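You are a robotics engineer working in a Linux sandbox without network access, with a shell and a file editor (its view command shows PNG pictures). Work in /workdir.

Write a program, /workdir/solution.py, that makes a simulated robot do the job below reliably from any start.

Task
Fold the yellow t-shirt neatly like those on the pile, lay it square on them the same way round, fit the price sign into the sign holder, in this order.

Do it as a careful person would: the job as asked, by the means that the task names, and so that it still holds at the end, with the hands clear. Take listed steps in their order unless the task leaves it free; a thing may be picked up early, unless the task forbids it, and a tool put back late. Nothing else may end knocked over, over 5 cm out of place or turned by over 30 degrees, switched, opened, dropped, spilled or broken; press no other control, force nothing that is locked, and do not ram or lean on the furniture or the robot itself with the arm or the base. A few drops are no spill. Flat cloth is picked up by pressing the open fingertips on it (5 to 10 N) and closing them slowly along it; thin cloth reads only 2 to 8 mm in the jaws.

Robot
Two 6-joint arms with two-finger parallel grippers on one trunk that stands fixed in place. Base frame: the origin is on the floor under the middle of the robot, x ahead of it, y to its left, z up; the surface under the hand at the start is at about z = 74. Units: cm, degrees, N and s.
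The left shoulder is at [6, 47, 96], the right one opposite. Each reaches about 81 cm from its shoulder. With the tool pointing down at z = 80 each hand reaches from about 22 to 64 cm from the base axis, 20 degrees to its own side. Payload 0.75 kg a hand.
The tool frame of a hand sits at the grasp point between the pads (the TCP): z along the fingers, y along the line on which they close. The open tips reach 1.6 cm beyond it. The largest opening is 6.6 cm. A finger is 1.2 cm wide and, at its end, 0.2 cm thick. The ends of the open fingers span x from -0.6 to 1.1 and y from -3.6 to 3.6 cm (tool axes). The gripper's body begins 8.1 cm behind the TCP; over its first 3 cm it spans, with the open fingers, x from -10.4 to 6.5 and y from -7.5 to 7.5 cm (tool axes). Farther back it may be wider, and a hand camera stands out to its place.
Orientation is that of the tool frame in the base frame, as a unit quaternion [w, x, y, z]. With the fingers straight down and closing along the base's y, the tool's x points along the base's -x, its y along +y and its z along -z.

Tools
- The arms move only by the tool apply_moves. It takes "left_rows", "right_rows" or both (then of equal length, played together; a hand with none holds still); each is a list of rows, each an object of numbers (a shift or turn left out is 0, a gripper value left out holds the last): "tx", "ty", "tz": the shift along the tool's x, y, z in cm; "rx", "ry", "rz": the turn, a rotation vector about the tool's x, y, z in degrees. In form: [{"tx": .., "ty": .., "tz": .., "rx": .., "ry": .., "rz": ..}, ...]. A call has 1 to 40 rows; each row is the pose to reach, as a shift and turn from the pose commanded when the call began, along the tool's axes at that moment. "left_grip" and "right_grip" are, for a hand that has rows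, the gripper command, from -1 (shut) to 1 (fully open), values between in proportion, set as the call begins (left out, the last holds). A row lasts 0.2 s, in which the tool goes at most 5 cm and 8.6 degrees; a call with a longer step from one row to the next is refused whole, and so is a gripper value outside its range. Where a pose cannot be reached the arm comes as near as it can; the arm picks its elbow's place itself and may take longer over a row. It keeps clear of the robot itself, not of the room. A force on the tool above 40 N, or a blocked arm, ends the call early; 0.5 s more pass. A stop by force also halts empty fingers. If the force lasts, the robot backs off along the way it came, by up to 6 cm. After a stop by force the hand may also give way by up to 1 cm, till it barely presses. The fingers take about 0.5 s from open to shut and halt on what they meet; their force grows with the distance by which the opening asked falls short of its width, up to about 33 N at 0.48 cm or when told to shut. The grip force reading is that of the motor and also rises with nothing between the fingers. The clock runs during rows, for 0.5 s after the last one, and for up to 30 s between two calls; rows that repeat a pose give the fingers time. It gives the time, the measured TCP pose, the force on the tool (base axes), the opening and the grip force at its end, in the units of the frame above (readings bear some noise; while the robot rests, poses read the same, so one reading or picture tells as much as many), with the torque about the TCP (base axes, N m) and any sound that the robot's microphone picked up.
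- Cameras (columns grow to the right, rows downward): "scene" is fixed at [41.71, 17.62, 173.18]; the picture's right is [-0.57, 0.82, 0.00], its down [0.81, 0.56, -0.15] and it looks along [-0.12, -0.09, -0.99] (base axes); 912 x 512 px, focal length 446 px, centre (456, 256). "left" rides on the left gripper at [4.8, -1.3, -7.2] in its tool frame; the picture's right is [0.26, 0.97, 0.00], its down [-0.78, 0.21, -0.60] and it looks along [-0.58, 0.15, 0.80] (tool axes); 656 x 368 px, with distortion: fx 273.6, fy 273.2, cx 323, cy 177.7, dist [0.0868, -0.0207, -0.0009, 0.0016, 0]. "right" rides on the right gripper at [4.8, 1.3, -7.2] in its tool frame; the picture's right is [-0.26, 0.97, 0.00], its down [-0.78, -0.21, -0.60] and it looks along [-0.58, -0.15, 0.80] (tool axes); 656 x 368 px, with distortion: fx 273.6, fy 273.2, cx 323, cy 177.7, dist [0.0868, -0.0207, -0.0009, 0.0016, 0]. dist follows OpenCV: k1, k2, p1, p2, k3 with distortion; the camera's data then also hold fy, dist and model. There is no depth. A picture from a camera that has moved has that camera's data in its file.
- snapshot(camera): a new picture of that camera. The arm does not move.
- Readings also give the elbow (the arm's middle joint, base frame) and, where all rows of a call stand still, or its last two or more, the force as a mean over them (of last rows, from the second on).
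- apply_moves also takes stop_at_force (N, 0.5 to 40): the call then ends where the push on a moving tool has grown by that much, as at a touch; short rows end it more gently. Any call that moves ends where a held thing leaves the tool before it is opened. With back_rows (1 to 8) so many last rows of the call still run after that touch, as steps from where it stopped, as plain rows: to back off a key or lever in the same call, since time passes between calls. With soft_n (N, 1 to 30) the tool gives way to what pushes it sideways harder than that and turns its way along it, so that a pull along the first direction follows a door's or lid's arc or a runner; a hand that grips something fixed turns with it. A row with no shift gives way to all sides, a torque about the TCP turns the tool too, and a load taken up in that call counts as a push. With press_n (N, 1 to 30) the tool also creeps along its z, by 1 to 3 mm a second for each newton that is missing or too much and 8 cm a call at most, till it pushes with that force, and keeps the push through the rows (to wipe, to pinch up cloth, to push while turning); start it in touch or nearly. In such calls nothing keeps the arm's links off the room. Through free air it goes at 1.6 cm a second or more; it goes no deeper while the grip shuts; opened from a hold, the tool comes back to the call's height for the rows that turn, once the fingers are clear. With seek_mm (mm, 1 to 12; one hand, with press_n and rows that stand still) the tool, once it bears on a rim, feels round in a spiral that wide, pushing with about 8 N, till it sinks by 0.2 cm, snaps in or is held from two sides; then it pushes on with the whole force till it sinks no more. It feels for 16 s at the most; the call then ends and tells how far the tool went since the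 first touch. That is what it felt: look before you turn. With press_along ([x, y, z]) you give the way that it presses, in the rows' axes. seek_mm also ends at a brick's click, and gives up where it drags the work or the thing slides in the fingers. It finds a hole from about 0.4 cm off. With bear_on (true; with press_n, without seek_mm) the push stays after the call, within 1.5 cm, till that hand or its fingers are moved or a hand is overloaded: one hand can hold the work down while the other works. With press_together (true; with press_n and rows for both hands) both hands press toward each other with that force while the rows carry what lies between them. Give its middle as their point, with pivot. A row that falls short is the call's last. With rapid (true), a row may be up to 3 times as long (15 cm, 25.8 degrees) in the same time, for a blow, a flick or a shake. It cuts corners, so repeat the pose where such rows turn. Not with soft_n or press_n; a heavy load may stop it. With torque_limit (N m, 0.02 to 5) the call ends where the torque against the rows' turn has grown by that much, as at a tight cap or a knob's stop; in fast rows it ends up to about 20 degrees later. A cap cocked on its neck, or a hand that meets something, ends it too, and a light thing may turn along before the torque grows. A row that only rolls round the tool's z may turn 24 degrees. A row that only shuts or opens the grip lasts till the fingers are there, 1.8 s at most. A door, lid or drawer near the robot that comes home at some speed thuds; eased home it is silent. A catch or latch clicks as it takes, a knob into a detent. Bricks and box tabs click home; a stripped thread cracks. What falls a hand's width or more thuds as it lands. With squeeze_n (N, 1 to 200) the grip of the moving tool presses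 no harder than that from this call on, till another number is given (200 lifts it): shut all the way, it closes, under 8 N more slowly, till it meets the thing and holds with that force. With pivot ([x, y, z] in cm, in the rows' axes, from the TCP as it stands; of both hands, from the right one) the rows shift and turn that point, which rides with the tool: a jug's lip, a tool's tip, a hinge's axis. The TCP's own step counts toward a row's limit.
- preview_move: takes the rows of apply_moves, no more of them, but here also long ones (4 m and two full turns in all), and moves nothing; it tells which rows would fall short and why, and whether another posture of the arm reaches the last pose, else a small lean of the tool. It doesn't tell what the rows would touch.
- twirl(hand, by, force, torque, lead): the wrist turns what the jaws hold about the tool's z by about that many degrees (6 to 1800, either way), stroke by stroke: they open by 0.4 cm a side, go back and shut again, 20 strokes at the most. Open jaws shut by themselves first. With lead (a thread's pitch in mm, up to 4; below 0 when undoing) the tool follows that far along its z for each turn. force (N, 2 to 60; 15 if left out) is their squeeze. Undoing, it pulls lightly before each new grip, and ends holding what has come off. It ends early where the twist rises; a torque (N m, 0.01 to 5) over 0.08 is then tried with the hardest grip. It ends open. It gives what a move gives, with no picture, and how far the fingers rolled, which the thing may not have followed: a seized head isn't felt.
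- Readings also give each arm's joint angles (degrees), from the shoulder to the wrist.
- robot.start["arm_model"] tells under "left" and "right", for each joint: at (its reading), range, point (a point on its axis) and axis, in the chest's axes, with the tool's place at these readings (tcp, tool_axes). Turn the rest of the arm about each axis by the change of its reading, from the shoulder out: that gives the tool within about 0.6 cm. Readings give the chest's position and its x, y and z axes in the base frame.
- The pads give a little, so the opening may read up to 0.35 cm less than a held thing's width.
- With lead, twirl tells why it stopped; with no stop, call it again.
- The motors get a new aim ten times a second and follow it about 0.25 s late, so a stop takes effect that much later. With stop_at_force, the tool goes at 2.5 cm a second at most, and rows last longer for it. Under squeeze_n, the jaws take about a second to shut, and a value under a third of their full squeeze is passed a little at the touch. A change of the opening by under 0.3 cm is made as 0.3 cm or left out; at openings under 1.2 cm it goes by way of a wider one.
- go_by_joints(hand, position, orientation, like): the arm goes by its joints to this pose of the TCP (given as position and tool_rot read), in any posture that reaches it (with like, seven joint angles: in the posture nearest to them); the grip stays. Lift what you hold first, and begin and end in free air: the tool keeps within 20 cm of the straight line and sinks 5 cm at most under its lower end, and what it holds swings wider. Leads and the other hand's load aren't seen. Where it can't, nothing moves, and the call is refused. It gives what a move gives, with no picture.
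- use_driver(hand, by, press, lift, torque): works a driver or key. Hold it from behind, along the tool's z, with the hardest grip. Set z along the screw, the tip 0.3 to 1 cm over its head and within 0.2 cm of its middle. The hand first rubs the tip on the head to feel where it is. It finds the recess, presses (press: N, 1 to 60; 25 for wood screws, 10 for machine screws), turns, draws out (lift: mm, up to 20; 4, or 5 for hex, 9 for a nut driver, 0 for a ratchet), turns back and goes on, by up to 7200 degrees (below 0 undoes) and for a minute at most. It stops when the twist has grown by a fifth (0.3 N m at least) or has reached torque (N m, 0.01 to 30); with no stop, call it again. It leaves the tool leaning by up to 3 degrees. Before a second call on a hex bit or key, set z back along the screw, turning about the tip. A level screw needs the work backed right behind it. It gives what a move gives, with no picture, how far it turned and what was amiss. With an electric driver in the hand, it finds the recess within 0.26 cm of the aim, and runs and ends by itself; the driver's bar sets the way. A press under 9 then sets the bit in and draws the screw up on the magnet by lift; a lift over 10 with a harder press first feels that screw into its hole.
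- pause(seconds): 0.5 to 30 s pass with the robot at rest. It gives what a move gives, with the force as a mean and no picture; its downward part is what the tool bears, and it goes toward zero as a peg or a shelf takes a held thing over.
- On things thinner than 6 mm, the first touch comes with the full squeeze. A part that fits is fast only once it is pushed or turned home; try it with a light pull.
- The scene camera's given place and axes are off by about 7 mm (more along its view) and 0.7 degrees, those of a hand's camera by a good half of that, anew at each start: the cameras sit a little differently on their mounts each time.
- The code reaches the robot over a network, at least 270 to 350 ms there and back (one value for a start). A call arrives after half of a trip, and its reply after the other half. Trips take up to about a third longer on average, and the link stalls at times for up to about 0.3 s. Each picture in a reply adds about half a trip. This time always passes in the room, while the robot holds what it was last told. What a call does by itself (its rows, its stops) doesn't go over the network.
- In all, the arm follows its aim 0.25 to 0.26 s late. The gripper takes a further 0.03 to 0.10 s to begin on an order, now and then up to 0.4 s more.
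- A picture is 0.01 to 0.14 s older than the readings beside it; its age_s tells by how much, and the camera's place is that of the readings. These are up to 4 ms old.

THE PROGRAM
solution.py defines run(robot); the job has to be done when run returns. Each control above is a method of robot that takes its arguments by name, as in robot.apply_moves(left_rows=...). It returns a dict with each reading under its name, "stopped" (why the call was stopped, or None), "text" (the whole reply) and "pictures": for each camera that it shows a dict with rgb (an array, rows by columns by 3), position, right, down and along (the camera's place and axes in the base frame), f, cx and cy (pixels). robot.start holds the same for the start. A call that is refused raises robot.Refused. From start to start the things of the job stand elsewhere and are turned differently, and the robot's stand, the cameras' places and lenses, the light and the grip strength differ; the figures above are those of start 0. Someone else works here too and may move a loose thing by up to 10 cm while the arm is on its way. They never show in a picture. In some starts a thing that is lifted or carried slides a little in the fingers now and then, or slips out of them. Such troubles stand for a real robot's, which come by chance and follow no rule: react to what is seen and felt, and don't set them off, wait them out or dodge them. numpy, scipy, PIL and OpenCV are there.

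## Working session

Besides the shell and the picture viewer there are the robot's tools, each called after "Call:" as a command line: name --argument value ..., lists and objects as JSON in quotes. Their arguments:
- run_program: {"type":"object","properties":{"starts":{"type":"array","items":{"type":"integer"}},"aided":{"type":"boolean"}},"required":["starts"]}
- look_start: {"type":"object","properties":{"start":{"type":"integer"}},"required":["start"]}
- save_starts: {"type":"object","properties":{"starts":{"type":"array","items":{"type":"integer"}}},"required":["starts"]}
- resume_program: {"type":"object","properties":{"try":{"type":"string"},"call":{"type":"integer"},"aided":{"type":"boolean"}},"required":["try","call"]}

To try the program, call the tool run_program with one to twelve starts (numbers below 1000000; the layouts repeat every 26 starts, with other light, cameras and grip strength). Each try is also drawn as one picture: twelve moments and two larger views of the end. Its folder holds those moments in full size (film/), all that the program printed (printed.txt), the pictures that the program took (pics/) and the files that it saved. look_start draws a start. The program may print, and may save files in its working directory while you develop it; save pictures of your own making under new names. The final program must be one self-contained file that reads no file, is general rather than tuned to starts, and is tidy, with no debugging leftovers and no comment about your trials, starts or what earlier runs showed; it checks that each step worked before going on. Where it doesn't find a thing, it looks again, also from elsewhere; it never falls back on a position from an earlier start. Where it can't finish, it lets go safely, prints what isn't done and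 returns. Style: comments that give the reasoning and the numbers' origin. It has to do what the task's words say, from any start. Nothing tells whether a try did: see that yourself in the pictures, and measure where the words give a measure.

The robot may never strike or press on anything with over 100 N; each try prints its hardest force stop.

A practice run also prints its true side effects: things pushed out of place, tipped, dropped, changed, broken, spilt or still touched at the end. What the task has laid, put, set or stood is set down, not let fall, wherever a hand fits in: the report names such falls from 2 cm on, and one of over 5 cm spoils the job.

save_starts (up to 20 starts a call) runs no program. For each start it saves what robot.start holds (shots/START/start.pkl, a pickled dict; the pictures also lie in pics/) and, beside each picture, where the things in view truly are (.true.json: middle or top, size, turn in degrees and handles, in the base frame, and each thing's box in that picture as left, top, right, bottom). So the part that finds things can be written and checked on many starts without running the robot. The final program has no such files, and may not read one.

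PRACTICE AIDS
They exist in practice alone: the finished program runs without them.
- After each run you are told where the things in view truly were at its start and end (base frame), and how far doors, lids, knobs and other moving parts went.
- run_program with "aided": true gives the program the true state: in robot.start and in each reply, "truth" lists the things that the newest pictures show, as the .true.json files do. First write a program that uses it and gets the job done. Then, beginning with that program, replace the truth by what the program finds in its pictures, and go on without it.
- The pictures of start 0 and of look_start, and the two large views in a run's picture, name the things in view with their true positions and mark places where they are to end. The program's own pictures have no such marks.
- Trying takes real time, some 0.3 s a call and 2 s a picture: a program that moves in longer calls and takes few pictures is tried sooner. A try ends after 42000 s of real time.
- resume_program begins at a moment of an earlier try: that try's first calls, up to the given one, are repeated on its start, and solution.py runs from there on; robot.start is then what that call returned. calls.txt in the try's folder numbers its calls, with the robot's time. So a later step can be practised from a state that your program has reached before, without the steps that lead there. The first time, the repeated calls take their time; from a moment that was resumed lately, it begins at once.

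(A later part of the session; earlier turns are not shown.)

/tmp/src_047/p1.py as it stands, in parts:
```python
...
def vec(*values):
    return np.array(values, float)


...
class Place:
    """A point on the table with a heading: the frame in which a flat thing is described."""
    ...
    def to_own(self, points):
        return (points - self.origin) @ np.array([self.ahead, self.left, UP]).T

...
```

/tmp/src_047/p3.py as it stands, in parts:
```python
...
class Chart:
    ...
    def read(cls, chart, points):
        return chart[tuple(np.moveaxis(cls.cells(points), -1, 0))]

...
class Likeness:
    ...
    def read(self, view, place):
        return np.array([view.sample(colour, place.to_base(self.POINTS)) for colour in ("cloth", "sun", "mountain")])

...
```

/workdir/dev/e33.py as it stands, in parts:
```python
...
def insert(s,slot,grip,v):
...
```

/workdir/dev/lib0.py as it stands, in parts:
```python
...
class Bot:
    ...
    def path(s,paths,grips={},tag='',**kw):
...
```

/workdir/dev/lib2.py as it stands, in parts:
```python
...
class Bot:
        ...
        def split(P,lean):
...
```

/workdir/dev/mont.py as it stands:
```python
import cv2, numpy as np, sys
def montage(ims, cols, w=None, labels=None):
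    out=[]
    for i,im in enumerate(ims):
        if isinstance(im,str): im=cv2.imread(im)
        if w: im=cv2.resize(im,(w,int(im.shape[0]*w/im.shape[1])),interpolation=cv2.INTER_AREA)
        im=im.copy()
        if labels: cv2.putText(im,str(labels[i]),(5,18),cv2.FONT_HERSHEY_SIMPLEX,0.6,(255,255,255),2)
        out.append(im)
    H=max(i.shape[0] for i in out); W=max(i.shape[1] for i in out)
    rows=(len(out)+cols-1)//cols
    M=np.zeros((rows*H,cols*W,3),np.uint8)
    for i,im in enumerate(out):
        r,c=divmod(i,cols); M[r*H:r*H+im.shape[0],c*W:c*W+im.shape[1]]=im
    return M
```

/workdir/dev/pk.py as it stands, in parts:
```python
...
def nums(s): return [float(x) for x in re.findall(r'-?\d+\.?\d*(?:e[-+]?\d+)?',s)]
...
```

View /workdir/view/a.jpg

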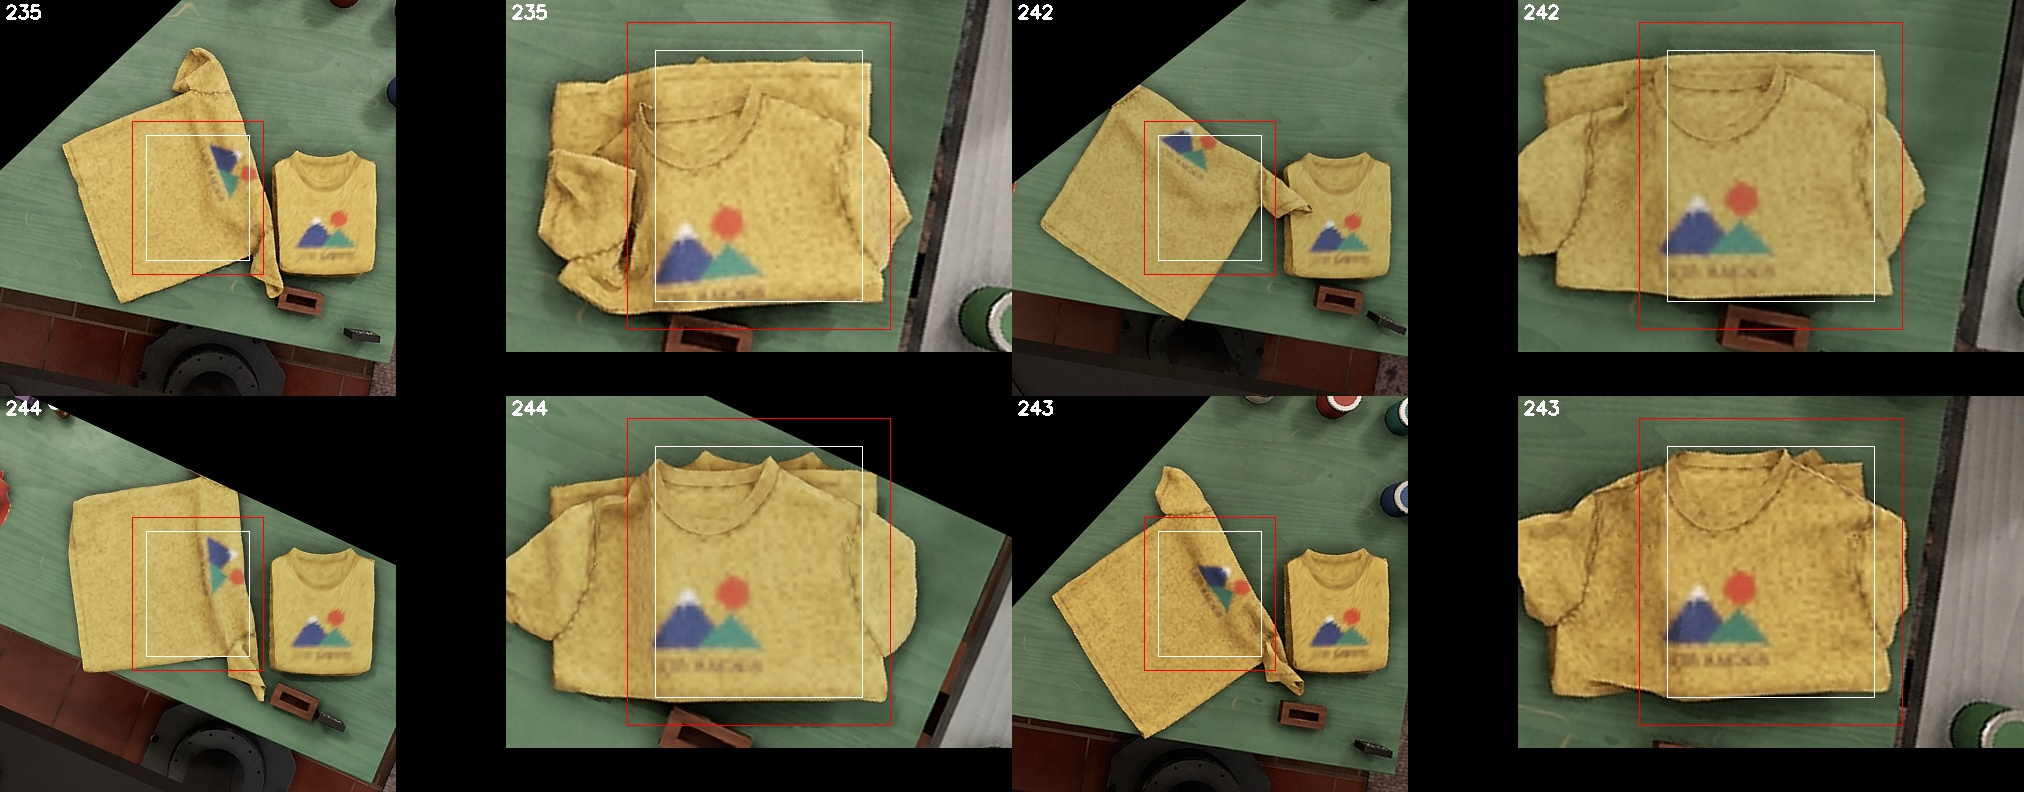

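```bash
cd /workdir; cat src/p4.py; cat > dev/sl.py <<'E'
import sys; sys.path.insert(0,'/workdir/dev')
from pk import *
np.set_printoptions(precision=1,suppress=True,linewidth=220,sign=' ',floatmode='fixed')
for run in sys.argv[1:]:
  for d in sorted(glob.glob(f'runs/{run}_start*')):
    L=open(d+'/log.txt').read().split('\n')
    try: j=next(i for i,l in enumerate(L) if l.startswith('DOUBLED PLAN')); k=next(i for i,l in enumerate(L) if l.startswith('DOUBLED ('))
    except StopIteration: continue
    sn=lambda e:np.array(nums([l for l in L[:e] if l.startswith('  snap') and 'own' in l][-1])[1:16]).reshape(5,3)
    q=nums(L[j]); F=Place(vec(q[0],q[1],0),q[2]); b=F.to_own(sn(k))
    print(run,d.split('start')[1].ljust(3),'slL',b[3],'slR',b[2],'hemL',b[0,:2],'hemR',b[1,:2],'neck',b[4,:2],'seen',np.array(nums(L[k])[6:9]))
E
python3 dev/sl.py 040 043 046
```

```text
# ---------------------------------------------------------------- planning

RUN_UP = 2.8                    # a push starts this far from the pile, clear of the shirt's edge


def offsets(heading, aheads, lefts):
    """Offsets in a thing's frame as an array that can be added to many origins at once."""
    points = [way(heading) * ahead + way(heading + 90) * left for ahead in aheads for left in lefts]
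    return np.reshape(points, (len(points), -1, 3))


def rotated(points, headings):
    return way(headings) * points[..., :1] + way(headings + 90) * points[..., 1:2]


def follow(pile, contacts, shifts, inertia):
    """The pile's origins and headings at five stages, as a point of it is moved by each shift.

    Moved off its middle it swings round; inertia (cm2) tells how little, as measured.
    """
    headings, stages = np.full(len(shifts), pile.heading), []
    for share in np.linspace(0.2, 1, 5):
        levers = rotated(contacts, headings)
        headings = headings + np.degrees(np.cross(levers, shifts / 5)[:, 2] / (inertia + np.sum(levers ** 2, 1)))
        stages.append((pile.to_base(contacts) + shifts * share - rotated(contacts, headings), headings))
    return stages


class Stroke(NamedTuple):
    """A straight move of one hand that takes the pile along, to that place."""
    hand: str
    start: np.ndarray
    shift: np.ndarray
    heading: float
    pile: Place


class Room:
    """The table and what stands on it: tells where the shirt can be laid and pinched."""
    GRID = np.stack(np.meshgrid(np.arange(20.0, 72), np.arange(-25.0, 52), 0.0, indexing="ij"), -1).reshape(-1, 3)

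    def __init__(self, view, holder, sign, pile):
        self.holder, self.sign, self.pile = holder, sign, pile
        table = table_top(view)
        self.edge = Chart.POINTS[table][:, 0].min()
        self.unseen = ~view.sees(Chart.POINTS + UP * TABLE)
        self.off_table = ~table & ~self.unseen
        cloth = ndimage.binary_dilation(ndimage.binary_fill_holes(Chart.of(view, "cloth", TABLE) > 0.5), iterations=8)
        clutter = table & ~cloth & (Chart.of(view, "table", TABLE) < 0.3) & (self.to_pile(Chart.POINTS) > 2)
        clutter &= (self.to_holder(Chart.POINTS) > 3) & (self.to_sign(Chart.POINTS) > 4)
        clutter = ndimage.binary_opening(clutter, iterations=5)
        self.gaps = ndimage.distance_transform_edt(~clutter) * Chart.STEP if clutter.any() else np.full(table.shape, 99.0)

    def with_things(self, **places):
        room = copy.copy(self)
        vars(room).update(places)
        return room

    def to_pile(self, points):
        return self.pile.outside(points, PILE_LONG, PILE_WIDE)

    def to_holder(self, points):
        return self.holder.outside(points, HOLDER_LONG, HOLDER_WIDE)

    def to_sign(self, points):
        return np.linalg.norm((points - self.sign.origin)[..., :2], axis=-1) - SIGN_WIDE / 2

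    def to_clutter(self, points):
        return Chart.read(self.gaps, points)

    def height(self, points, margin=0.0):
        """The top of whatever is at these points, or within the margin of them."""
        return np.select([self.to_clutter(points) <= margin, self.to_sign(points) < margin,
                          self.to_pile(points) < margin, self.to_holder(points) < margin],
                         [TABLE + 10, TABLE + SIGN_HIGH, PILE_TOP, HOLDER_TOP], TABLE)

    def pinch_room(self, hand, points):
        """The room to spare (cm) for a pinch at these points; below 0 there is none."""
        surface = np.where(self.to_pile(points) < 0, PILE_TOP, TABLE)
        out = distance(hand, points)
        back = (SHOULDER[hand] - points) * vec(1, 1, 0) / out[..., None]
        best = -9.0
        for tilt in (0, 20, 30, 40, 47):
            sin, cos = np.sin(np.radians(tilt)), np.cos(np.radians(tilt))
            z = surface + TIP * cos + 0.5 * sin
            spare = reach(z, tilt) + TIP * sin - out - 1.3
            for behind in (8.1, 11.1):            # the gripper's body, 6.5 cm deep, must clear things
                under = points + back * ((behind + TIP) * sin + 6.5 * cos)
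                spare = np.where(z + behind * cos - 6.5 * sin < self.height(under, 2.5) + 1, -9, spare)
            best = np.maximum(best, spare)
        return np.minimum.reduce([best, np.abs(self.to_pile(points)) - 3.5, self.to_holder(points) - 4.5,
                                  self.to_sign(points) - 8, self.to_clutter(points) - 6,
                                  points[..., 0] - self.edge - 3, out - 24])

    def heap_place(self):
        """Where the heap's right sleeve should be pinched, with the heap to the left of it."""
        body = self.GRID + offsets(0, (-7, 7), (7, 14, 21))
        spare = np.minimum.reduce([self.pinch_room("right", self.GRID), self.pinch_room("left", self.GRID + way(80) * 21),
                                   self.to_pile(self.GRID) - 3.5, self.to_pile(body).min(0),
                                   self.to_holder(body).min(0), body[..., 0].min(0) - self.edge])
        cost = np.linalg.norm(self.GRID - vec(self.edge + 12, 14, 0), axis=1) - 5 * np.minimum(spare, 3)
        return self.GRID[(cost + 30 * Chart.read(self.unseen, body).mean(0)).argmin()]

    def flat_place(self):
        """The cost of the best place for the spread shirt, and that place: the middle of its hem."""
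        right_room = np.minimum(self.pinch_room("right", self.GRID), self.to_pile(self.GRID) - 3.5)
        seams, right_room, options = self.GRID[right_room > -2], right_room[right_room > -2], []
        for heading in range(-75, 21, 5):
            u, v = way(heading), way(heading + 90)
            hem = seams + v * SEAM - u * HALF
            hands = hem + u * SPREAD_FROM[0] + v * SPREAD_FROM[1]
            body = hem + offsets(heading, (0, 7, 14, 22), (-16, -8, 0, 8, 16))
            overhang = self.edge - body[..., 0].min(0)
            spare = np.minimum.reduce([
                right_room, self.pinch_room("left", seams + 2 * SEAM * v), self.to_pile(body).min(0) - 1,
                self.to_holder(body).min(0) - 1, 8 - overhang, hem[:, 0] - self.edge - 3, body[..., 0].min(0) - 22,
                self.to_clutter(hem + offsets(heading, (0, 16, 32), (-20, 0, 20))).min(0) - 2,
                self.to_sign(hands + offsets(heading, (22, 31), (-SLEEVE, -10, 0))).min(0) - 7,
                reach(108) - 1 - distance("right", hands - 3 * u - SLEEVE * v),
                reach(82) - distance("left", hands + 30 * u + SLEEVE * v)])
            cost = (-3 * np.minimum(spare, 2.5) - 10 * np.minimum(spare, 0) + 0.5 * np.maximum(overhang, 0) + 3 * np.maximum(overhang - 3, 0)
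                    + 6 * Chart.read(self.unseen, body).mean(0) + abs(heading) / 30)
            options.append((cost.min(), heading, Place(hem[cost.argmin()], heading)))
        return min(options)[::2]

    def doubled_cost(self):
        """How near the doubled shirt comes to other things as it is laid on the pile."""
        swept = Place(self.pile(*DOUBLED), self.pile.heading).to_base(combinations((-2, 8, 16, 24), range(-24, 25, 4), [0]))
        return 3 * max(3 - self.to_sign(swept).min(), 0) + max(1 - self.to_clutter(swept).min(), 0)

    @staticmethod
    def lay_cost(origins, headings):
        """How ill the hands would reach a pile at these places, to lay the shirt on it."""
        def spare(hand, ahead, left, longest):
            return longest - distance(hand, origins + rotated(vec(DOUBLED[0] + ahead, left), headings))

        spares = [spare("left", TRAIL, DOUBLED[1] + SEAM, reach(101)), spare("right", TRAIL, DOUBLED[1] - SEAM, reach(104))]
        for hand, along in (("right", FAR_PINCH), ("left", NEAR_PINCH)):
            spares += [spare(hand, along, -6.5, reach(83, 55)), spare(hand, along, 9.6, reach(94)), spare(hand, along, -6, reach(115))]
        # An arm that comes along the crease is in the other hand's way.
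        crossing = bearing("right", origins + rotated(vec(6, -CREASE), headings)) - headings
        least = np.minimum.reduce(spares)
        short = np.maximum(-least, 0)
        return np.maximum(1.5 - least, 0) + 4 * short + 2 * short ** 2 + np.maximum(22 - crossing, 0) ** 2 / 20

    def keeps_clear(self, stages):
        """Whether the pile passes these stages without meeting anything or leaving the table."""
        def gaps(origins, headings):
            rim = origins + np.vstack([offsets(headings, np.linspace(-11.4, 11.4, 9), (-9.4, 9.4)),
                                       offsets(headings, (-11.4, 11.4), np.linspace(-7, 7, 7))])
            return np.minimum.reduce([self.to_holder(rim), self.to_sign(rim) - 2, self.to_clutter(rim) - 1]).min(0)

        least = min(0.6, gaps(self.pile.origin, self.pile.heading)[0])
        origins, headings = stages[-1]
        on_table = ~Chart.read(self.off_table, origins + offsets(headings, (-8, 8), (-6, 6))).any(0)
        return on_table & np.all([gaps(*stage) >= least for stage in stages], 0)

    def push_home(self, home):
        """The push on a side of the pile that brings it nearest to its home, or None.

        The fingers slide along a side with little friction, so pushes are square to it and short.
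        """
        normals, asides, lengths = combinations((0, -90, 90), np.arange(-7, 7.1, 1), range(2, 8)).T
        inward, levers = self.pile.heading + normals, way(normals + 90) * asides[:, None]
        starts = self.pile.to_base(levers - way(normals) * vec(PILE_LONG, PILE_WIDE, 0) / 2)
        shifts = way(inward) * lengths[:, None]
        stages = follow(self.pile, levers, shifts, 75)
        origins, headings = stages[-1]
        misses = np.hypot(np.linalg.norm(origins - home.origin, axis=1), wrap(headings - home.heading) / 6)
        free, options = self.keeps_clear(stages), []
        for hand in HANDS:
            # The gripper's body clears the packet if it points at the side to within 35 degrees.
            tool = inward + np.clip(wrap(bearing(hand, starts) - inward), -35, 35)
            behind = starts - RUN_UP * way(inward) - way(tool) * vec(0, 2, 5, 9)[:, None, None]
            good = free & (distance(hand, starts + shifts - 15 * way(tool)) < 57.5) & (np.abs(wrap(tool - bearing(hand, starts))) < 45)
            good &= (self.to_holder(behind[:2]).min(0) > 1.8) & (self.to_sign(behind).min(0) > 5) & (self.to_clutter(behind).min(0) > 6)
            cost = np.where(good, misses + np.abs(asides) / 10, np.inf)
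            k = cost.argmin()
            options.append((cost[k], Stroke(hand, starts[k], shifts[k], tool[k], Place(origins[k], headings[k]))))
        cost, stroke = min(options, key=lambda option: option[0])
        return stroke if cost < np.hypot(*home.gap(self.pile) / vec(1, 6)) - 0.3 else None

    def return_cost(self, home):
        """Grows with the number of pushes that take the pile home from here."""
        room = self
        for count in range(5):
            if home.near(room.pile, *MAY_STAY):
                return 1.2 * count
            stroke = room.push_home(home)
            if stroke is None:
                break
            room = room.with_things(pile=stroke.pile)
        return 8 if home.near(room.pile, 4.2, 25) else 30

    def cost(self, home):
        """How hard the job is with the pile where it stands."""
        return self.lay_cost(self.pile.origin, self.pile.heading) + self.flat_place()[0] + self.doubled_cost() + self.return_cost(home)

    def plan(self, home, drags=2):
        """The cost of the best plan with up to so many drags of the pile, and its first drag or None."""
        table = combinations(range(-6, 7, 3), (-5, -2.5, 0, 2.5, 5), [0], np.arange(-18, 5, 1.5), np.arange(-21, 19, 1.5), [0])
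        contacts, shifts = table[:, :3], table[:, 3:]
        stages, starts = follow(self.pile, contacts, shifts, 144), self.pile.to_base(contacts)
        origins, headings = stages[-1]
        outs = np.array([np.maximum(distance(hand, starts), distance(hand, starts + shifts)) for hand in HANDS])
        away = np.maximum(np.linalg.norm(origins - home.origin, axis=1) / MAY_STAY[0], np.abs(wrap(headings - home.heading)) / MAY_STAY[1])
        # Beyond 72 cm from the shoulder the fingertips slide over the pile without taking it along.
        effort = (2 + 0.2 * np.linalg.norm(shifts, axis=1) + 0.15 * np.linalg.norm(contacts, axis=1) + 1.5 * (away > 0.85)
                  + 8 * np.maximum(outs.min(0) - 71.3, 0) ** 2 + 99 * ~self.keeps_clear(stages))
        costs, strokes, plans = effort + self.lay_cost(origins, headings), [], [(self.cost(home), None)]
        # The full cost is slow to reckon. It is taken for six places well apart, and for more
        # between them only while there is no good plan.
        nearest = np.full(len(costs), np.inf)
        for apart in [3] * 6 + [1.2] * 24:
            k = np.where(nearest < apart, np.inf, costs).argmin()
            if apart < 3 and min(plan[0] for plan in plans) < max(12, costs[k] + 2):
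                break
            hand = HANDS[outs[:, k].argmin()]
            stroke = Stroke(hand, starts[k], shifts[k], bearing(hand, starts[k]), Place(origins[k], headings[k]))
            strokes.append((effort[k], stroke))
            plans.append((effort[k] + self.with_things(pile=stroke.pile).cost(home), stroke))
            nearest = np.minimum(nearest, np.linalg.norm(origins - origins[k], axis=1))
        if drags > 1 and min(plan[0] for plan in plans) > 12:
            plans += [(cost + self.with_things(pile=stroke.pile).plan(home, 1)[0], stroke) for cost, stroke in strokes[:6]]
        return min(plans, key=lambda plan: plan[0])

    def ease(self, pose):
        """The room to spare (cm; 10 degrees count as 1) for the right hand in a pose near the table."""
        point, turn = pose
        spare, bend = posture("right", point, turn)
        body = point + turn.apply(combinations((-10.4, -2, 6.5), (-7.5, 0, 7.5), [-8.1]))
        tops = np.where(self.to_pile(body) < 1, STACK_TOP, self.with_things(sign=self.pile).height(body, 1))
        twist = wrap(heading_of(turn.apply([0, 1, 0])) - 90 - bearing("right", point))
        wrist = point - HAND * turn.apply(UP)     # it has to keep clear of the shoulder and of the trunk
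        return min(spare - 0.5, (bend - 20) / 10, (114 - bend) / 10, (160 - abs(twist)) / 10, (body[:, 2] - tops).min() - 0.5,
                   distance("right", wrist) - 22, np.hypot(wrist[0], wrist[1] / 1.5) - 22)

    def sign_aside(self):
        """A place for the sign that is out of the way: at the table's edge, to the holder's right."""
        return Place(vec(self.edge + 4.5, self.holder.origin[1] - 12, 0), self.holder.heading)
040 108 slL [  9.4  17.4  74.9] slR [  9.7 -22.4  74.1] hemL [ 19.8  14.5] hemR [ 21.2 -14.5] neck [19.9 -1.1] seen [-1.0  0.6 -3.0]
040 110 slL [ 11.6  17.4  74.3] slR [  9.9 -16.2  74.1] hemL [ 18.9  14.7] hemR [ 21.1 -14.7] neck [19.6 -2.5] seen [-1.3 -0.4 -4.2]
040 112 slL [  9.7  20.0  75.2] slR [  8.5 -17.2  74.6] hemL [ 19.1  17.3] hemR [ 22.0 -13.3] neck [ 20.8   0.4] seen [-0.4  1.0 -3.7]
040 113 slL [ 10.9  18.4  74.8] slR [ 10.2 -17.1  74.1] hemL [ 18.0  13.8] hemR [ 20.4 -13.6] neck [21.1 -0.1] seen [-0.4  1.1 -0.3]
040 117 slL [ 10.4  19.0  75.3] slR [  8.9 -16.7  74.1] hemL [ 19.8  16.1] hemR [ 20.6 -14.1] neck [20.3 -0.1] seen [-0.7  1.5 -3.7]
040 118 slL [  9.8  21.2  75.0] slR [ 10.4 -14.7  74.1] hemL [ 18.7  17.2] hemR [ 20.8 -13.7] neck [ 19.9   0.9] seen [-0.8  1.6  0.4]
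040 119 slL [ 10.9  18.8  74.7] slR [ 11.7 -16.0  69.7] hemL [ 19.0  14.8] hemR [ 20.3 -14.3] neck [ 20.9   1.2] seen [-0.5  1.8  1.9]
040 122 slL [ 12.3  16.8  74.1] slR [ 10.6 -16.2  74.1] hemL [ 19.5  14.8] hemR [ 20.3 -14.6] neck [ 19.9   0.8] seen [-0.8  1.1  1.1]
040 123 slL [ 12.0  19.3  74.8] slR [  9.8 -17.6  74.1] hemL [ 18.3  15.9] hemR [ 20.6 -13.5] neck [ 20.3   1.0] seen [-1.5  2.1 -1.1]
040 124 slL [ 13.1  19.1  75.8] slR [  9.6 -16.7  74.1] hemL [ 18.5  16.6] hemR [ 21.7 -13.5] neck [20.7 -0.7] seen [-0.7  1.6 -2.4]
040 126 slL [  9.6  18.8  75.8] slR [  9.4 -14.9  74.1] hemL [ 19.8  15.0] hemR [ 20.6 -14.1] neck [20.4 -0.5] seen [-0.0  0.8 -4.8]
040 135 slL [ 10.9  19.4  74.4] slR [  8.2 -16.6  74.1] hemL [ 19.2  15.4] hemR [ 20.6 -14.6] neck [20.2 -0.8] seen [ 0.1  0.6 -0.1]
043 157 slL [  9.1  19.0  74.3] slR [  8.6 -16.4  74.1] hemL [ 20.8  12.8] hemR [ 21.1 -13.3] neck [ 18.3   0.4] seen [-2.5  0.9 -0.4]
043 158 slL [ 11.9  18.5  74.9] slR [  9.9 -22.7  74.5] hemL [ 19.4  13.5] hemR [ 19.6 -14.2] neck [20.7 -2.1] seen [-0.2 -0.4 -4.4]
043 160 slL [  9.5  18.5  75.3] slR [ 10.3 -17.9  74.1] hemL [ 19.8  13.5] hemR [ 18.0 -15.0] neck [ 20.3   0.5] seen [-0.2  1.3  4.2]
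043 161 slL [ 11.8  18.9  74.3] slR [  8.6 -19.2  74.7] hemL [ 18.8  15.5] hemR [ 20.3 -13.8] neck [ 20.3   0.7] seen [-0.6  1.5 -1.9]
043 169 slL [ 10.7  20.8  75.2] slR [ 10.4 -14.4  74.1] hemL [ 20.1  16.0] hemR [ 21.3 -14.1] neck [ 20.5   0.1] seen [-0.6  1.6 -2.8]
043 172 slL [ 12.5  18.0  74.8] slR [  8.2 -16.3  72.3] hemL [ 19.9  14.2] hemR [ 20.4 -13.8] neck [20.5 -1.0] seen [ 0.2 -0.5  0.5]
043 173 slL [  9.4  17.0  74.1] slR [  8.2 -17.3  74.1] hemL [ 19.3  13.6] hemR [ 20.1 -13.8] neck [20.4 -1.2] seen [-0.1 -0.6 -2.4]
043 174 slL [ 12.0  22.1  75.1] slR [  8.1 -16.8  74.1] hemL [ 16.4  19.6] hemR [19.1 -8.6] neck [ 20.5   0.4] seen [-0.6  2.4 -5.3]
043 175 slL [ 13.7  21.2  74.8] slR [  8.9 -17.3  74.1] hemL [ 14.3  18.2] hemR [ 20.2 -11.7] neck [21.9 -0.3] seen [ 0.2  1.9 -3.7]
043 180 slL [  9.9  21.3  75.4] slR [ 12.4 -19.2  71.9] hemL [ 20.0  15.3] hemR [ 20.5 -14.6] neck [ 20.8   1.8] seen [-0.8  2.0  1.5]
043 181 slL [  8.2  19.6  75.7] slR [  8.1 -18.0  74.1] hemL [ 18.2  14.6] hemR [ 20.2 -14.6] neck [ 20.1   0.7] seen [-0.4  1.3 -1.4]
043 199 slL [  8.9  19.8  74.3] slR [ 11.7 -20.1  72.0] hemL [ 18.7  12.7] hemR [ 18.9 -15.0] neck [ 20.0   0.7] seen [-0.3  1.1  0.3]
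046 210 slL [ 13.9  18.0  74.1] slR [ 11.7 -14.3  74.1] hemL [ 18.1   9.8] hemR [ 21.5 -13.7] neck [21.5 -1.3] seen [-0.2  0.8 -4.8]
046 212 slL [ 12.0  17.1  75.3] slR [ 11.0 -18.2  74.1] hemL [ 19.2  14.6] hemR [ 21.1 -15.0] neck [19.2 -0.5] seen [-0.8  1.9 -4.2]
046 213 slL [ 10.0  16.3  75.2] slR [  9.7 -15.5  74.1] hemL [ 19.5  14.8] hemR [ 20.9 -13.5] neck [21.2 -0.7] seen [-0.4 -0.6 -5.4]
046 216 slL [ 11.8  18.0  74.1] slR [  9.3 -19.3  74.1] hemL [ 20.7  15.8] hemR [ 21.4 -14.0] neck [ 19.8   1.5] seen [-0.9  1.6  1.0]
046 217 slL [  9.9  18.0  74.4] slR [ 11.0 -16.0  74.1] hemL [ 18.6  14.8] hemR [ 20.4 -14.3] neck [ 20.2   0.6] seen [-0.4  1.2 -0.4]
046 221 slL [ 10.6  17.1  75.2] slR [  5.0 -15.3  74.1] hemL [ 18.0  18.3] hemR [ 22.3 -11.8] neck [19.4 -1.4] seen [ -2.3   2.0 -10.0]
046 224 slL [ 12.4  20.5  74.2] slR [ 12.3 -16.4  70.1] hemL [ 18.3  16.8] hemR [ 20.2 -12.9] neck [ 21.5   1.2] seen [-0.7  2.0  2.1]
046 225 slL [ 10.9  19.2  75.3] slR [ 10.0 -16.8  74.8] hemL [ 19.1  14.3] hemR [ 19.9 -13.5] neck [20.2 -0.4] seen [-0.6  0.2 -3.0]
046 226 slL [ 14.1  17.0  74.4] slR [ 11.6 -17.9  70.7] hemL [ 20.6  14.0] hemR [ 18.3 -14.0] neck [ 19.9   2.1] seen [-0.8  1.6  1.0]
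046 227 slL [ 13.6  20.9  75.2] slR [  9.8 -15.8  74.1] hemL [ 19.6  16.1] hemR [ 21.7 -14.2] neck [20.4 -0.5] seen [-0.6  1.2 -2.0]
046 231 slL [ 11.8  19.3  74.9] slR [ 10.8 -15.1  74.1] hemL [ 16.9  16.1] hemR [ 21.3 -13.4] neck [ 19.9   0.3] seen [-0.8  1.0 -2.1]
046 233 slL [  9.7  19.7  76.1] slR [  7.6 -16.7  74.1] hemL [ 18.0  16.3] hemR [ 21.2 -13.7] neck [ 19.9   0.3] seen [-0.3  1.0 -2.0]
```

```bash
cd /workdir; grep -l '^SLIP' runs/*/log.txt; grep -h '^SLEEVES' runs/*/log.txt; for n in 104 112 120; do echo == $n; grep -E '^(FLAT|SLEEVES|DOUBLED|TROUBLE|Trace|.*Error|.*Trouble)' runs/039_start$n/log.txt | cut -c1-160; done; cat dev/ed.py; sed -n 1,60p dev/mock.py
```

```text
SLEEVES [28.5 19.  74. ] [ 31. -24.  74.]
SLEEVES [29.5 19.  74. ] [ 28.5 -24.   74. ]
SLEEVES [28.5 19.  74. ] [ 27. -24.  74.]
== 104
FLAT PLAN (34.9 36.8 h-40.0)
FLAT (51.9 22.6 h-40.0) (32.9 37.8 h-43.0) 1.0 0.67725855 1.0 [26.15  1.56 27.47  3.13]
SLEEVES [28.5 19.  74. ] [ 31. -24.  74.]
TROUBLE the fingers get no hold of the cloth
== 112
FLAT PLAN (30.9 25.6 h-20.0)
FLAT (51.7 18.0 h-20.0) (29.8 21.1 h-18.0) 0.72 0.7696861 1.0 [26.07  1.01 27.32  2.76]
SLEEVES [29.5 19.  74. ] [ 28.5 -24.   74. ]
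FLAT (51.7 18.0 h-20.0) (29.8 22.0 h-17.8) 0.68 0.8221741 1.0 [26.49  1.26 27.67  2.9 ]
DOUBLED PLAN (36.7 -9.2 h9.7) (48.4 -11.0 h9.7)
DOUBLED (36.7 -9.2 h9.7) (35.8 -7.7 h9.7) [-0.66  1.67] -0.02 1.0 0.68952537
== 120
FLAT PLAN (30.9 30.6 h-20.0)
FLAT (51.7 23.0 h-20.0) (29.7 31.5 h-21.5) 1.0 0.6572155 1.0 [26.09  0.2  27.2   1.89]
SLEEVES [28.5 19.  74. ] [ 27. -24.  74.]
FLAT (51.7 23.0 h-20.0) (29.5 32.4 h-23.0) 1.0 0.6612377 1.0 [26.16  1.43 27.25  3.02]
DOUBLED PLAN (43.6 -2.1 h0.5) (54.8 -5.7 h0.5)
DOUBLED (43.6 -2.1 h0.5) (43.6 -0.6 h-0.3) [0.02 1.44] -1.37 1.0 0.67959005
def P(f): return f if '/' in f else f'/workdir/src/{f}.py'
def sub(f,a,b,n=1):
    f=P(f); s=open(f).read(); assert s.count(a)>=1,(f,a[:50]); open(f,'w').write(s.replace(a,b,n))
def between(f,a,b,new):
    f=P(f); s=open(f).read(); i=s.index(a); j=s.index(b,i) if b else len(s); open(f,'w').write(s[:i]+new+s[j:])
"""kinematic dry run of solution.py: catches code errors and over-long rows"""
import sys,os,json,pickle,runpy,copy,numpy as np
from scipy.spatial.transform import Rotation as Rot
class Refused(Exception): pass
class Mock:
    Refused=Refused
    def __init__(s,n):
        s.start=pickle.load(open(f'/workdir/shots/{n}/start.pkl','rb')); T={}
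        for c in ('scene','left','right'):
            for t in json.load(open(f'/workdir/shots/{n}/pics/000_{c}.true.json'))['things']: T[(t['name'],str(t.get('centre')))]=t
        import glob; sys.path.insert(0,'/workdir/dev'); from tops import load
        for d in sorted(glob.glob(f'/workdir/runs/0[2-9][0-9]_start{n}')):
            F=sorted(glob.glob(d+'/pics/*_scene.png'))
            if int(d.split('/')[-1][:3]) in (23,24,25,26) and len(F)>1: s.start['pictures']['scene']=load(F[1])
        s.start['truth']=list(T.values()); s.st={k:v for k,v in s.start.items() if k not in('pictures','arm_model')}; s.st['text']=''
    def apply_moves(s,**k):
        st=s.st=dict(s.st); f=3 if k.get('rapid') else 1; L=set()
        for h in('left','right'):
            if h+'_rows' not in k: continue
            rows=k[h+'_rows']; assert 1<=len(rows)<=40; L.add(len(rows))
            q=st[h+'_tool_rot']; R=Rot.from_quat([*q[1:],q[0]]); t0=np.zeros(3); r0=Rot.identity()
            for r in rows:
                t=np.array([r.get(a,0) for a in('tx','ty','tz')]); rr=Rot.from_rotvec([r.get(a,0) for a in('rx','ry','rz')],degrees=True)
                assert np.linalg.norm(t-t0)<=5*f+1e-3,('step',h,t-t0); assert np.degrees((r0.inv()*rr).magnitude())<=8.6*f+1e-3,('turn',h,np.degrees((r0.inv()*rr).magnitude()))
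                t0,r0=t,rr
            st[h+'_position']=np.round(np.array(st[h+'_position'])+R.apply(t0),2).tolist(); q=(R*r0).as_quat(); st[h+'_tool_rot']=[q[3],*q[:3]]
            if h+'_grip' in k: assert -1<=k[h+'_grip']<=1; st[h+'_opening']=round(max(1.0,(k[h+'_grip']+1)*3.3),2); st[h+'_grip_force']=20*(k[h+'_grip']<-.99)
        assert len(L)==1; st['clock']=round(st['clock']+L.pop()*.2+.9,1)
        return dict(st,pictures={})
    def snapshot(s,camera): return dict(s.st,pictures={camera:s.start['pictures'][camera]})
    def go_by_joints(s,hand,position,orientation,like):
        s.st=dict(s.st); s.st[hand+'_position']=position; s.st[hand+'_tool_rot']=orientation; return dict(s.st,pictures={})
    def pause(s,seconds): return dict(s.st,pictures={})
def patch(G):
    Job,Place,fp=G['Job'],G['Place'],G['find_pile']
    G['find_flat']=lambda v,g:g; G['find_doubled']=lambda v,g:g
    G['find_pile']=lambda v,near=None: near or fp(v); G['Likeness'].find=lambda s,v,near: near; G['fit_closely']=lambda v,p,*l:(p,l[0])
    sh,fs=Job.slide_heap,Job.find_shirt
    def slide(s,m,sp,goal):
        cloth=s.find_shirt(); sh(s,m,sp,goal); r,l=sp['right'],sp['left']; s.fake=goal+Rot.from_euler('z',-100-G['heading_of'](r-l),degrees=True).apply(cloth-r)
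    def find(s):
        if hasattr(s,'fake'): s.look_again(); return s.fake
        s.look_again(); return G['loose_cloth'](s.last_view,s.home)
    Job.slide_heap,Job.find_shirt=slide,find; Job.calibrate=lambda s:None; Job.disturbed=lambda s:False
if __name__=='__main__':
    os.makedirs('/tmp/mock',exist_ok=True); os.chdir('/tmp/mock')
    for n in sys.argv[1:]:
        m=Mock(int(n)); G={}; exec(compile(open('/workdir/solution.py').read(),'solution.py','exec'),G); patch(G); G['run'](m)
        print(n,'ok',m.st['clock'],[l.strip() for l in open('log.txt') if 'REACH' in l or 'Error' in l or 'GAP' in l] if os.path.exists('log.txt') else '')
```

```bash
cd /workdir; sed -n '/^SLEEVES/,/^TROUBLE/p' runs/039_start104/log.txt | cut -c1-230 | head -70; grep -B3 '^SLEEVES' runs/039_start104/log.txt | cut -c1-250; python3 dev/un.py 047 "234 236 237 238 239 240 241 245" flat,doubled 11 4
```

```text
SLEEVES [28.5 19.  74. ] [ 31. -24.  74.]
[70 hover t=150.6 w=966] l [68.7 33.4 92.1] e[-0.3  0.3 -0.9] F[-9  1 -2] o3.95 g0.0 q[36  2 72  0] | r [42.9 -1.4 92. ] e[-0.1 -0.  -1. ] F[-5 -6 -2] o4.03 g0.1 q[36  2 88  0] 
  snap 71 scene ('own', [[44.6, 48.8, 74.4], [23.3, 26.4, 73.3], [39.2, 0.7, 75.2], [72.3, 34.9, 74.7]], [51.6, 22.5, 74.2], 77.4) ([52.7, -5.5], 4.0) ([52.8, -5.0], 1.0)
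DISTURBED 0.0
[72 pinch t=154.1 w=972] l [67.7 33.1 77.2] e[-0.3  0.3 -0.6] F[-1  0  2] o3.95 g0.0 q[ 48 -40  59  85] | r [42.9 -1.6 82. ] e[-0.1 -0.2 -0.5] F[2 1 1] o4.03 g0.1 q[37  2 83  1] 
[73 pinch t=155.6 w=993] l [68.3 32.8 75.8] e[0.  0.3 0. ] F[-8  4  7] o3.95 g0.1 q[ 44 -41  59  86] | r [43.  -1.5 79.8] e[-0.2 -0.3 -0.6] F[ 0 -1  2] o4.03 g0.0 q[37  2 81  1] 
[74 pinch t=157.6 w=1028] l [68.4 32.8 75.8] e[0.  0.3 0. ] F[-6  3  7] o3.95 g0.1 q[ 44 -41  59  86] 
[75 pinch t=160.2 w=1072] l [68.5 32.6 75.8] e[ 0.2 -0.2  0. ] F[-2  0  8] o1.29 g0.6 q[ 43 -42  59  86] 
[76 shut_on_cloth t=161.8 w=1099] l [68.6 32.5 75.8] e[ 0.1 -0.1  0.3] F[-7  2 11] o0.38 g9.2 q[ 43 -42  59  86] 
[77 shut_on_cloth t=163.4 w=1125] l [68.7 32.5 75.8] e[ 0.2 -0.1  0.3] F[ 1 -2  9] o0.49 g0.5 q[ 43 -42  59  86] 
[78 shut_on_cloth t=164.7 w=1143] l [68.7 32.4 75.8] e[ 0.2 -0.1  0.3] F[ 1 -1 11] o0.34 g27.5 q[ 43 -42  59  86] 
GRIP left [(0.38, 9.2), (0.34, 27.5)]
[79 pinch t=166.6 w=1172] r [43.  -1.4 79.3] e[-0.1 -0.2 -1.1] F[0 1 7] o4.03 g0.1 q[38  2 80  1] 
[80 pinch t=167.8 w=1191] r [42.9 -1.2 79.3] e[-0.1  0.2 -0. ] F[ 2  4 10] o1.48 g4.7 q[38  2 80  1] 
[81 shut_on_cloth t=169.4 w=1217] r [42.9 -1.2 79.3] e[-0.   0.   0.3] F[-6 -8  9] o0.0 g21.1 q[38  2 80  1] 
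GRIP right [(0.0, 21.1)]
[82 pinch t=170.8 w=1237] r [42.8 -1.  79.3] e[-0.1  0.2  0.4] F[-2  1  8] o3.95 g0.1 q[37  2 80  1] 
[83 pinch t=172.5 w=1264] r [43.3 -1.2 81.5] e[-0.1 -0.3 -1. ] F[3 3 0] o3.99 g0.0 q[38  2 81  0] 
[84 pinch t=173.9 w=1286] r [43.4 -1.1 79.9] e[-0.1 -0.5 -0.6] F[-4 -5  3] o3.99 g0.2 q[38  2 79  0] 
[85 pinch t=175.8 w=1314] r [43.6 -0.9 79.5] e[ 0.  -0.2 -0.9] F[0 0 4] o3.99 g0.0 q[38  2 78  1] 
[86 pinch t=177.1 w=1334] r [43.7 -0.8 79.5] e[ 0.1  0.  -0. ] F[0 0 4] o1.29 g0.6 q[38  2 78  1] 
[87 shut_on_cloth t=178.2 w=1350] r [43.6 -0.8 79.4] e[-0.   0.   0.2] F[0 0 8] o0.0 g20.4 q[38  2 78  1] 
GRIP right [(0.0, 20.4)]
[88 pinch t=179.5 w=1368] r [43.2 -0.4 79.2] e[-0.5  0.5 -0. ] F[ 0  6 11] o3.95 g0.0 q[38  2 77  1] 
[89 pinch t=181.2 w=1392] r [43.5 -0.6 81. ] e[-0.3 -0.2 -1.5] F[4 4 0] o3.99 g0.0 q[41  2 76  1] 
[90 pinch t=182.7 w=1415] r [43.8 -0.5 79.9] e[-0.5 -0.3 -0.6] F[-6 -6  2] o3.99 g0.0 q[41  2 75  1] 
[91 pinch t=184.6 w=1447] r [43.9 -0.2 79.6] e[-0.3 -0.  -0.9] F[-2 -2  5] o3.99 g0.1 q[40  2 74  1] 
[92 pinch t=185.9 w=1471] r [44.2 -0.4 79.5] e[ 0.2 -0.2 -0. ] F[-1 -4  5] o1.33 g0.7 q[40  2 74  1] 
[93 shut_on_cloth t=187.0 w=1492] r [44.1 -0.3 79.4] e[-0.1  0.1  0.2] F[-6 -7  9] o0.0 g21.2 q[40  2 74  1] 
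GRIP right [(0.0, 21.2)]
[94 pinch t=188.2 w=1515] r [44.7 -0.5 79.3] e[ 0.5 -0.1  0.1] F[ 6  2 11] o3.95 g0.1 q[40  2 73  1] 
TROUBLE the fingers get no hold of the cloth
[67 park t=144.4 w=961] r [ 32.6 -61.8 109.2] e[ 0.5 -0.1 -0.8] F[ 4 -2  2] o4.03 g0.0 q[94  2 96  0] 
  snap 68 scene ('own', [[44.6, 48.8, 74.4], [23.3, 26.4, 73.3], [39.2, 0.7, 75.2], [72.3, 34.9, 74.7]], [51.6, 22.5, 74.2], 77.4)
  snap 69 scene ('own', [[44.6, 48.8, 74.4], [23.3, 26.4, 73.3], [39.2, 0.7, 75.2], [72.3, 34.9, 74.7]], [51.6, 22.5, 74.2], 77.4)
SLEEVES [28.5 19.  74. ] [ 31. -24.  74.]
```

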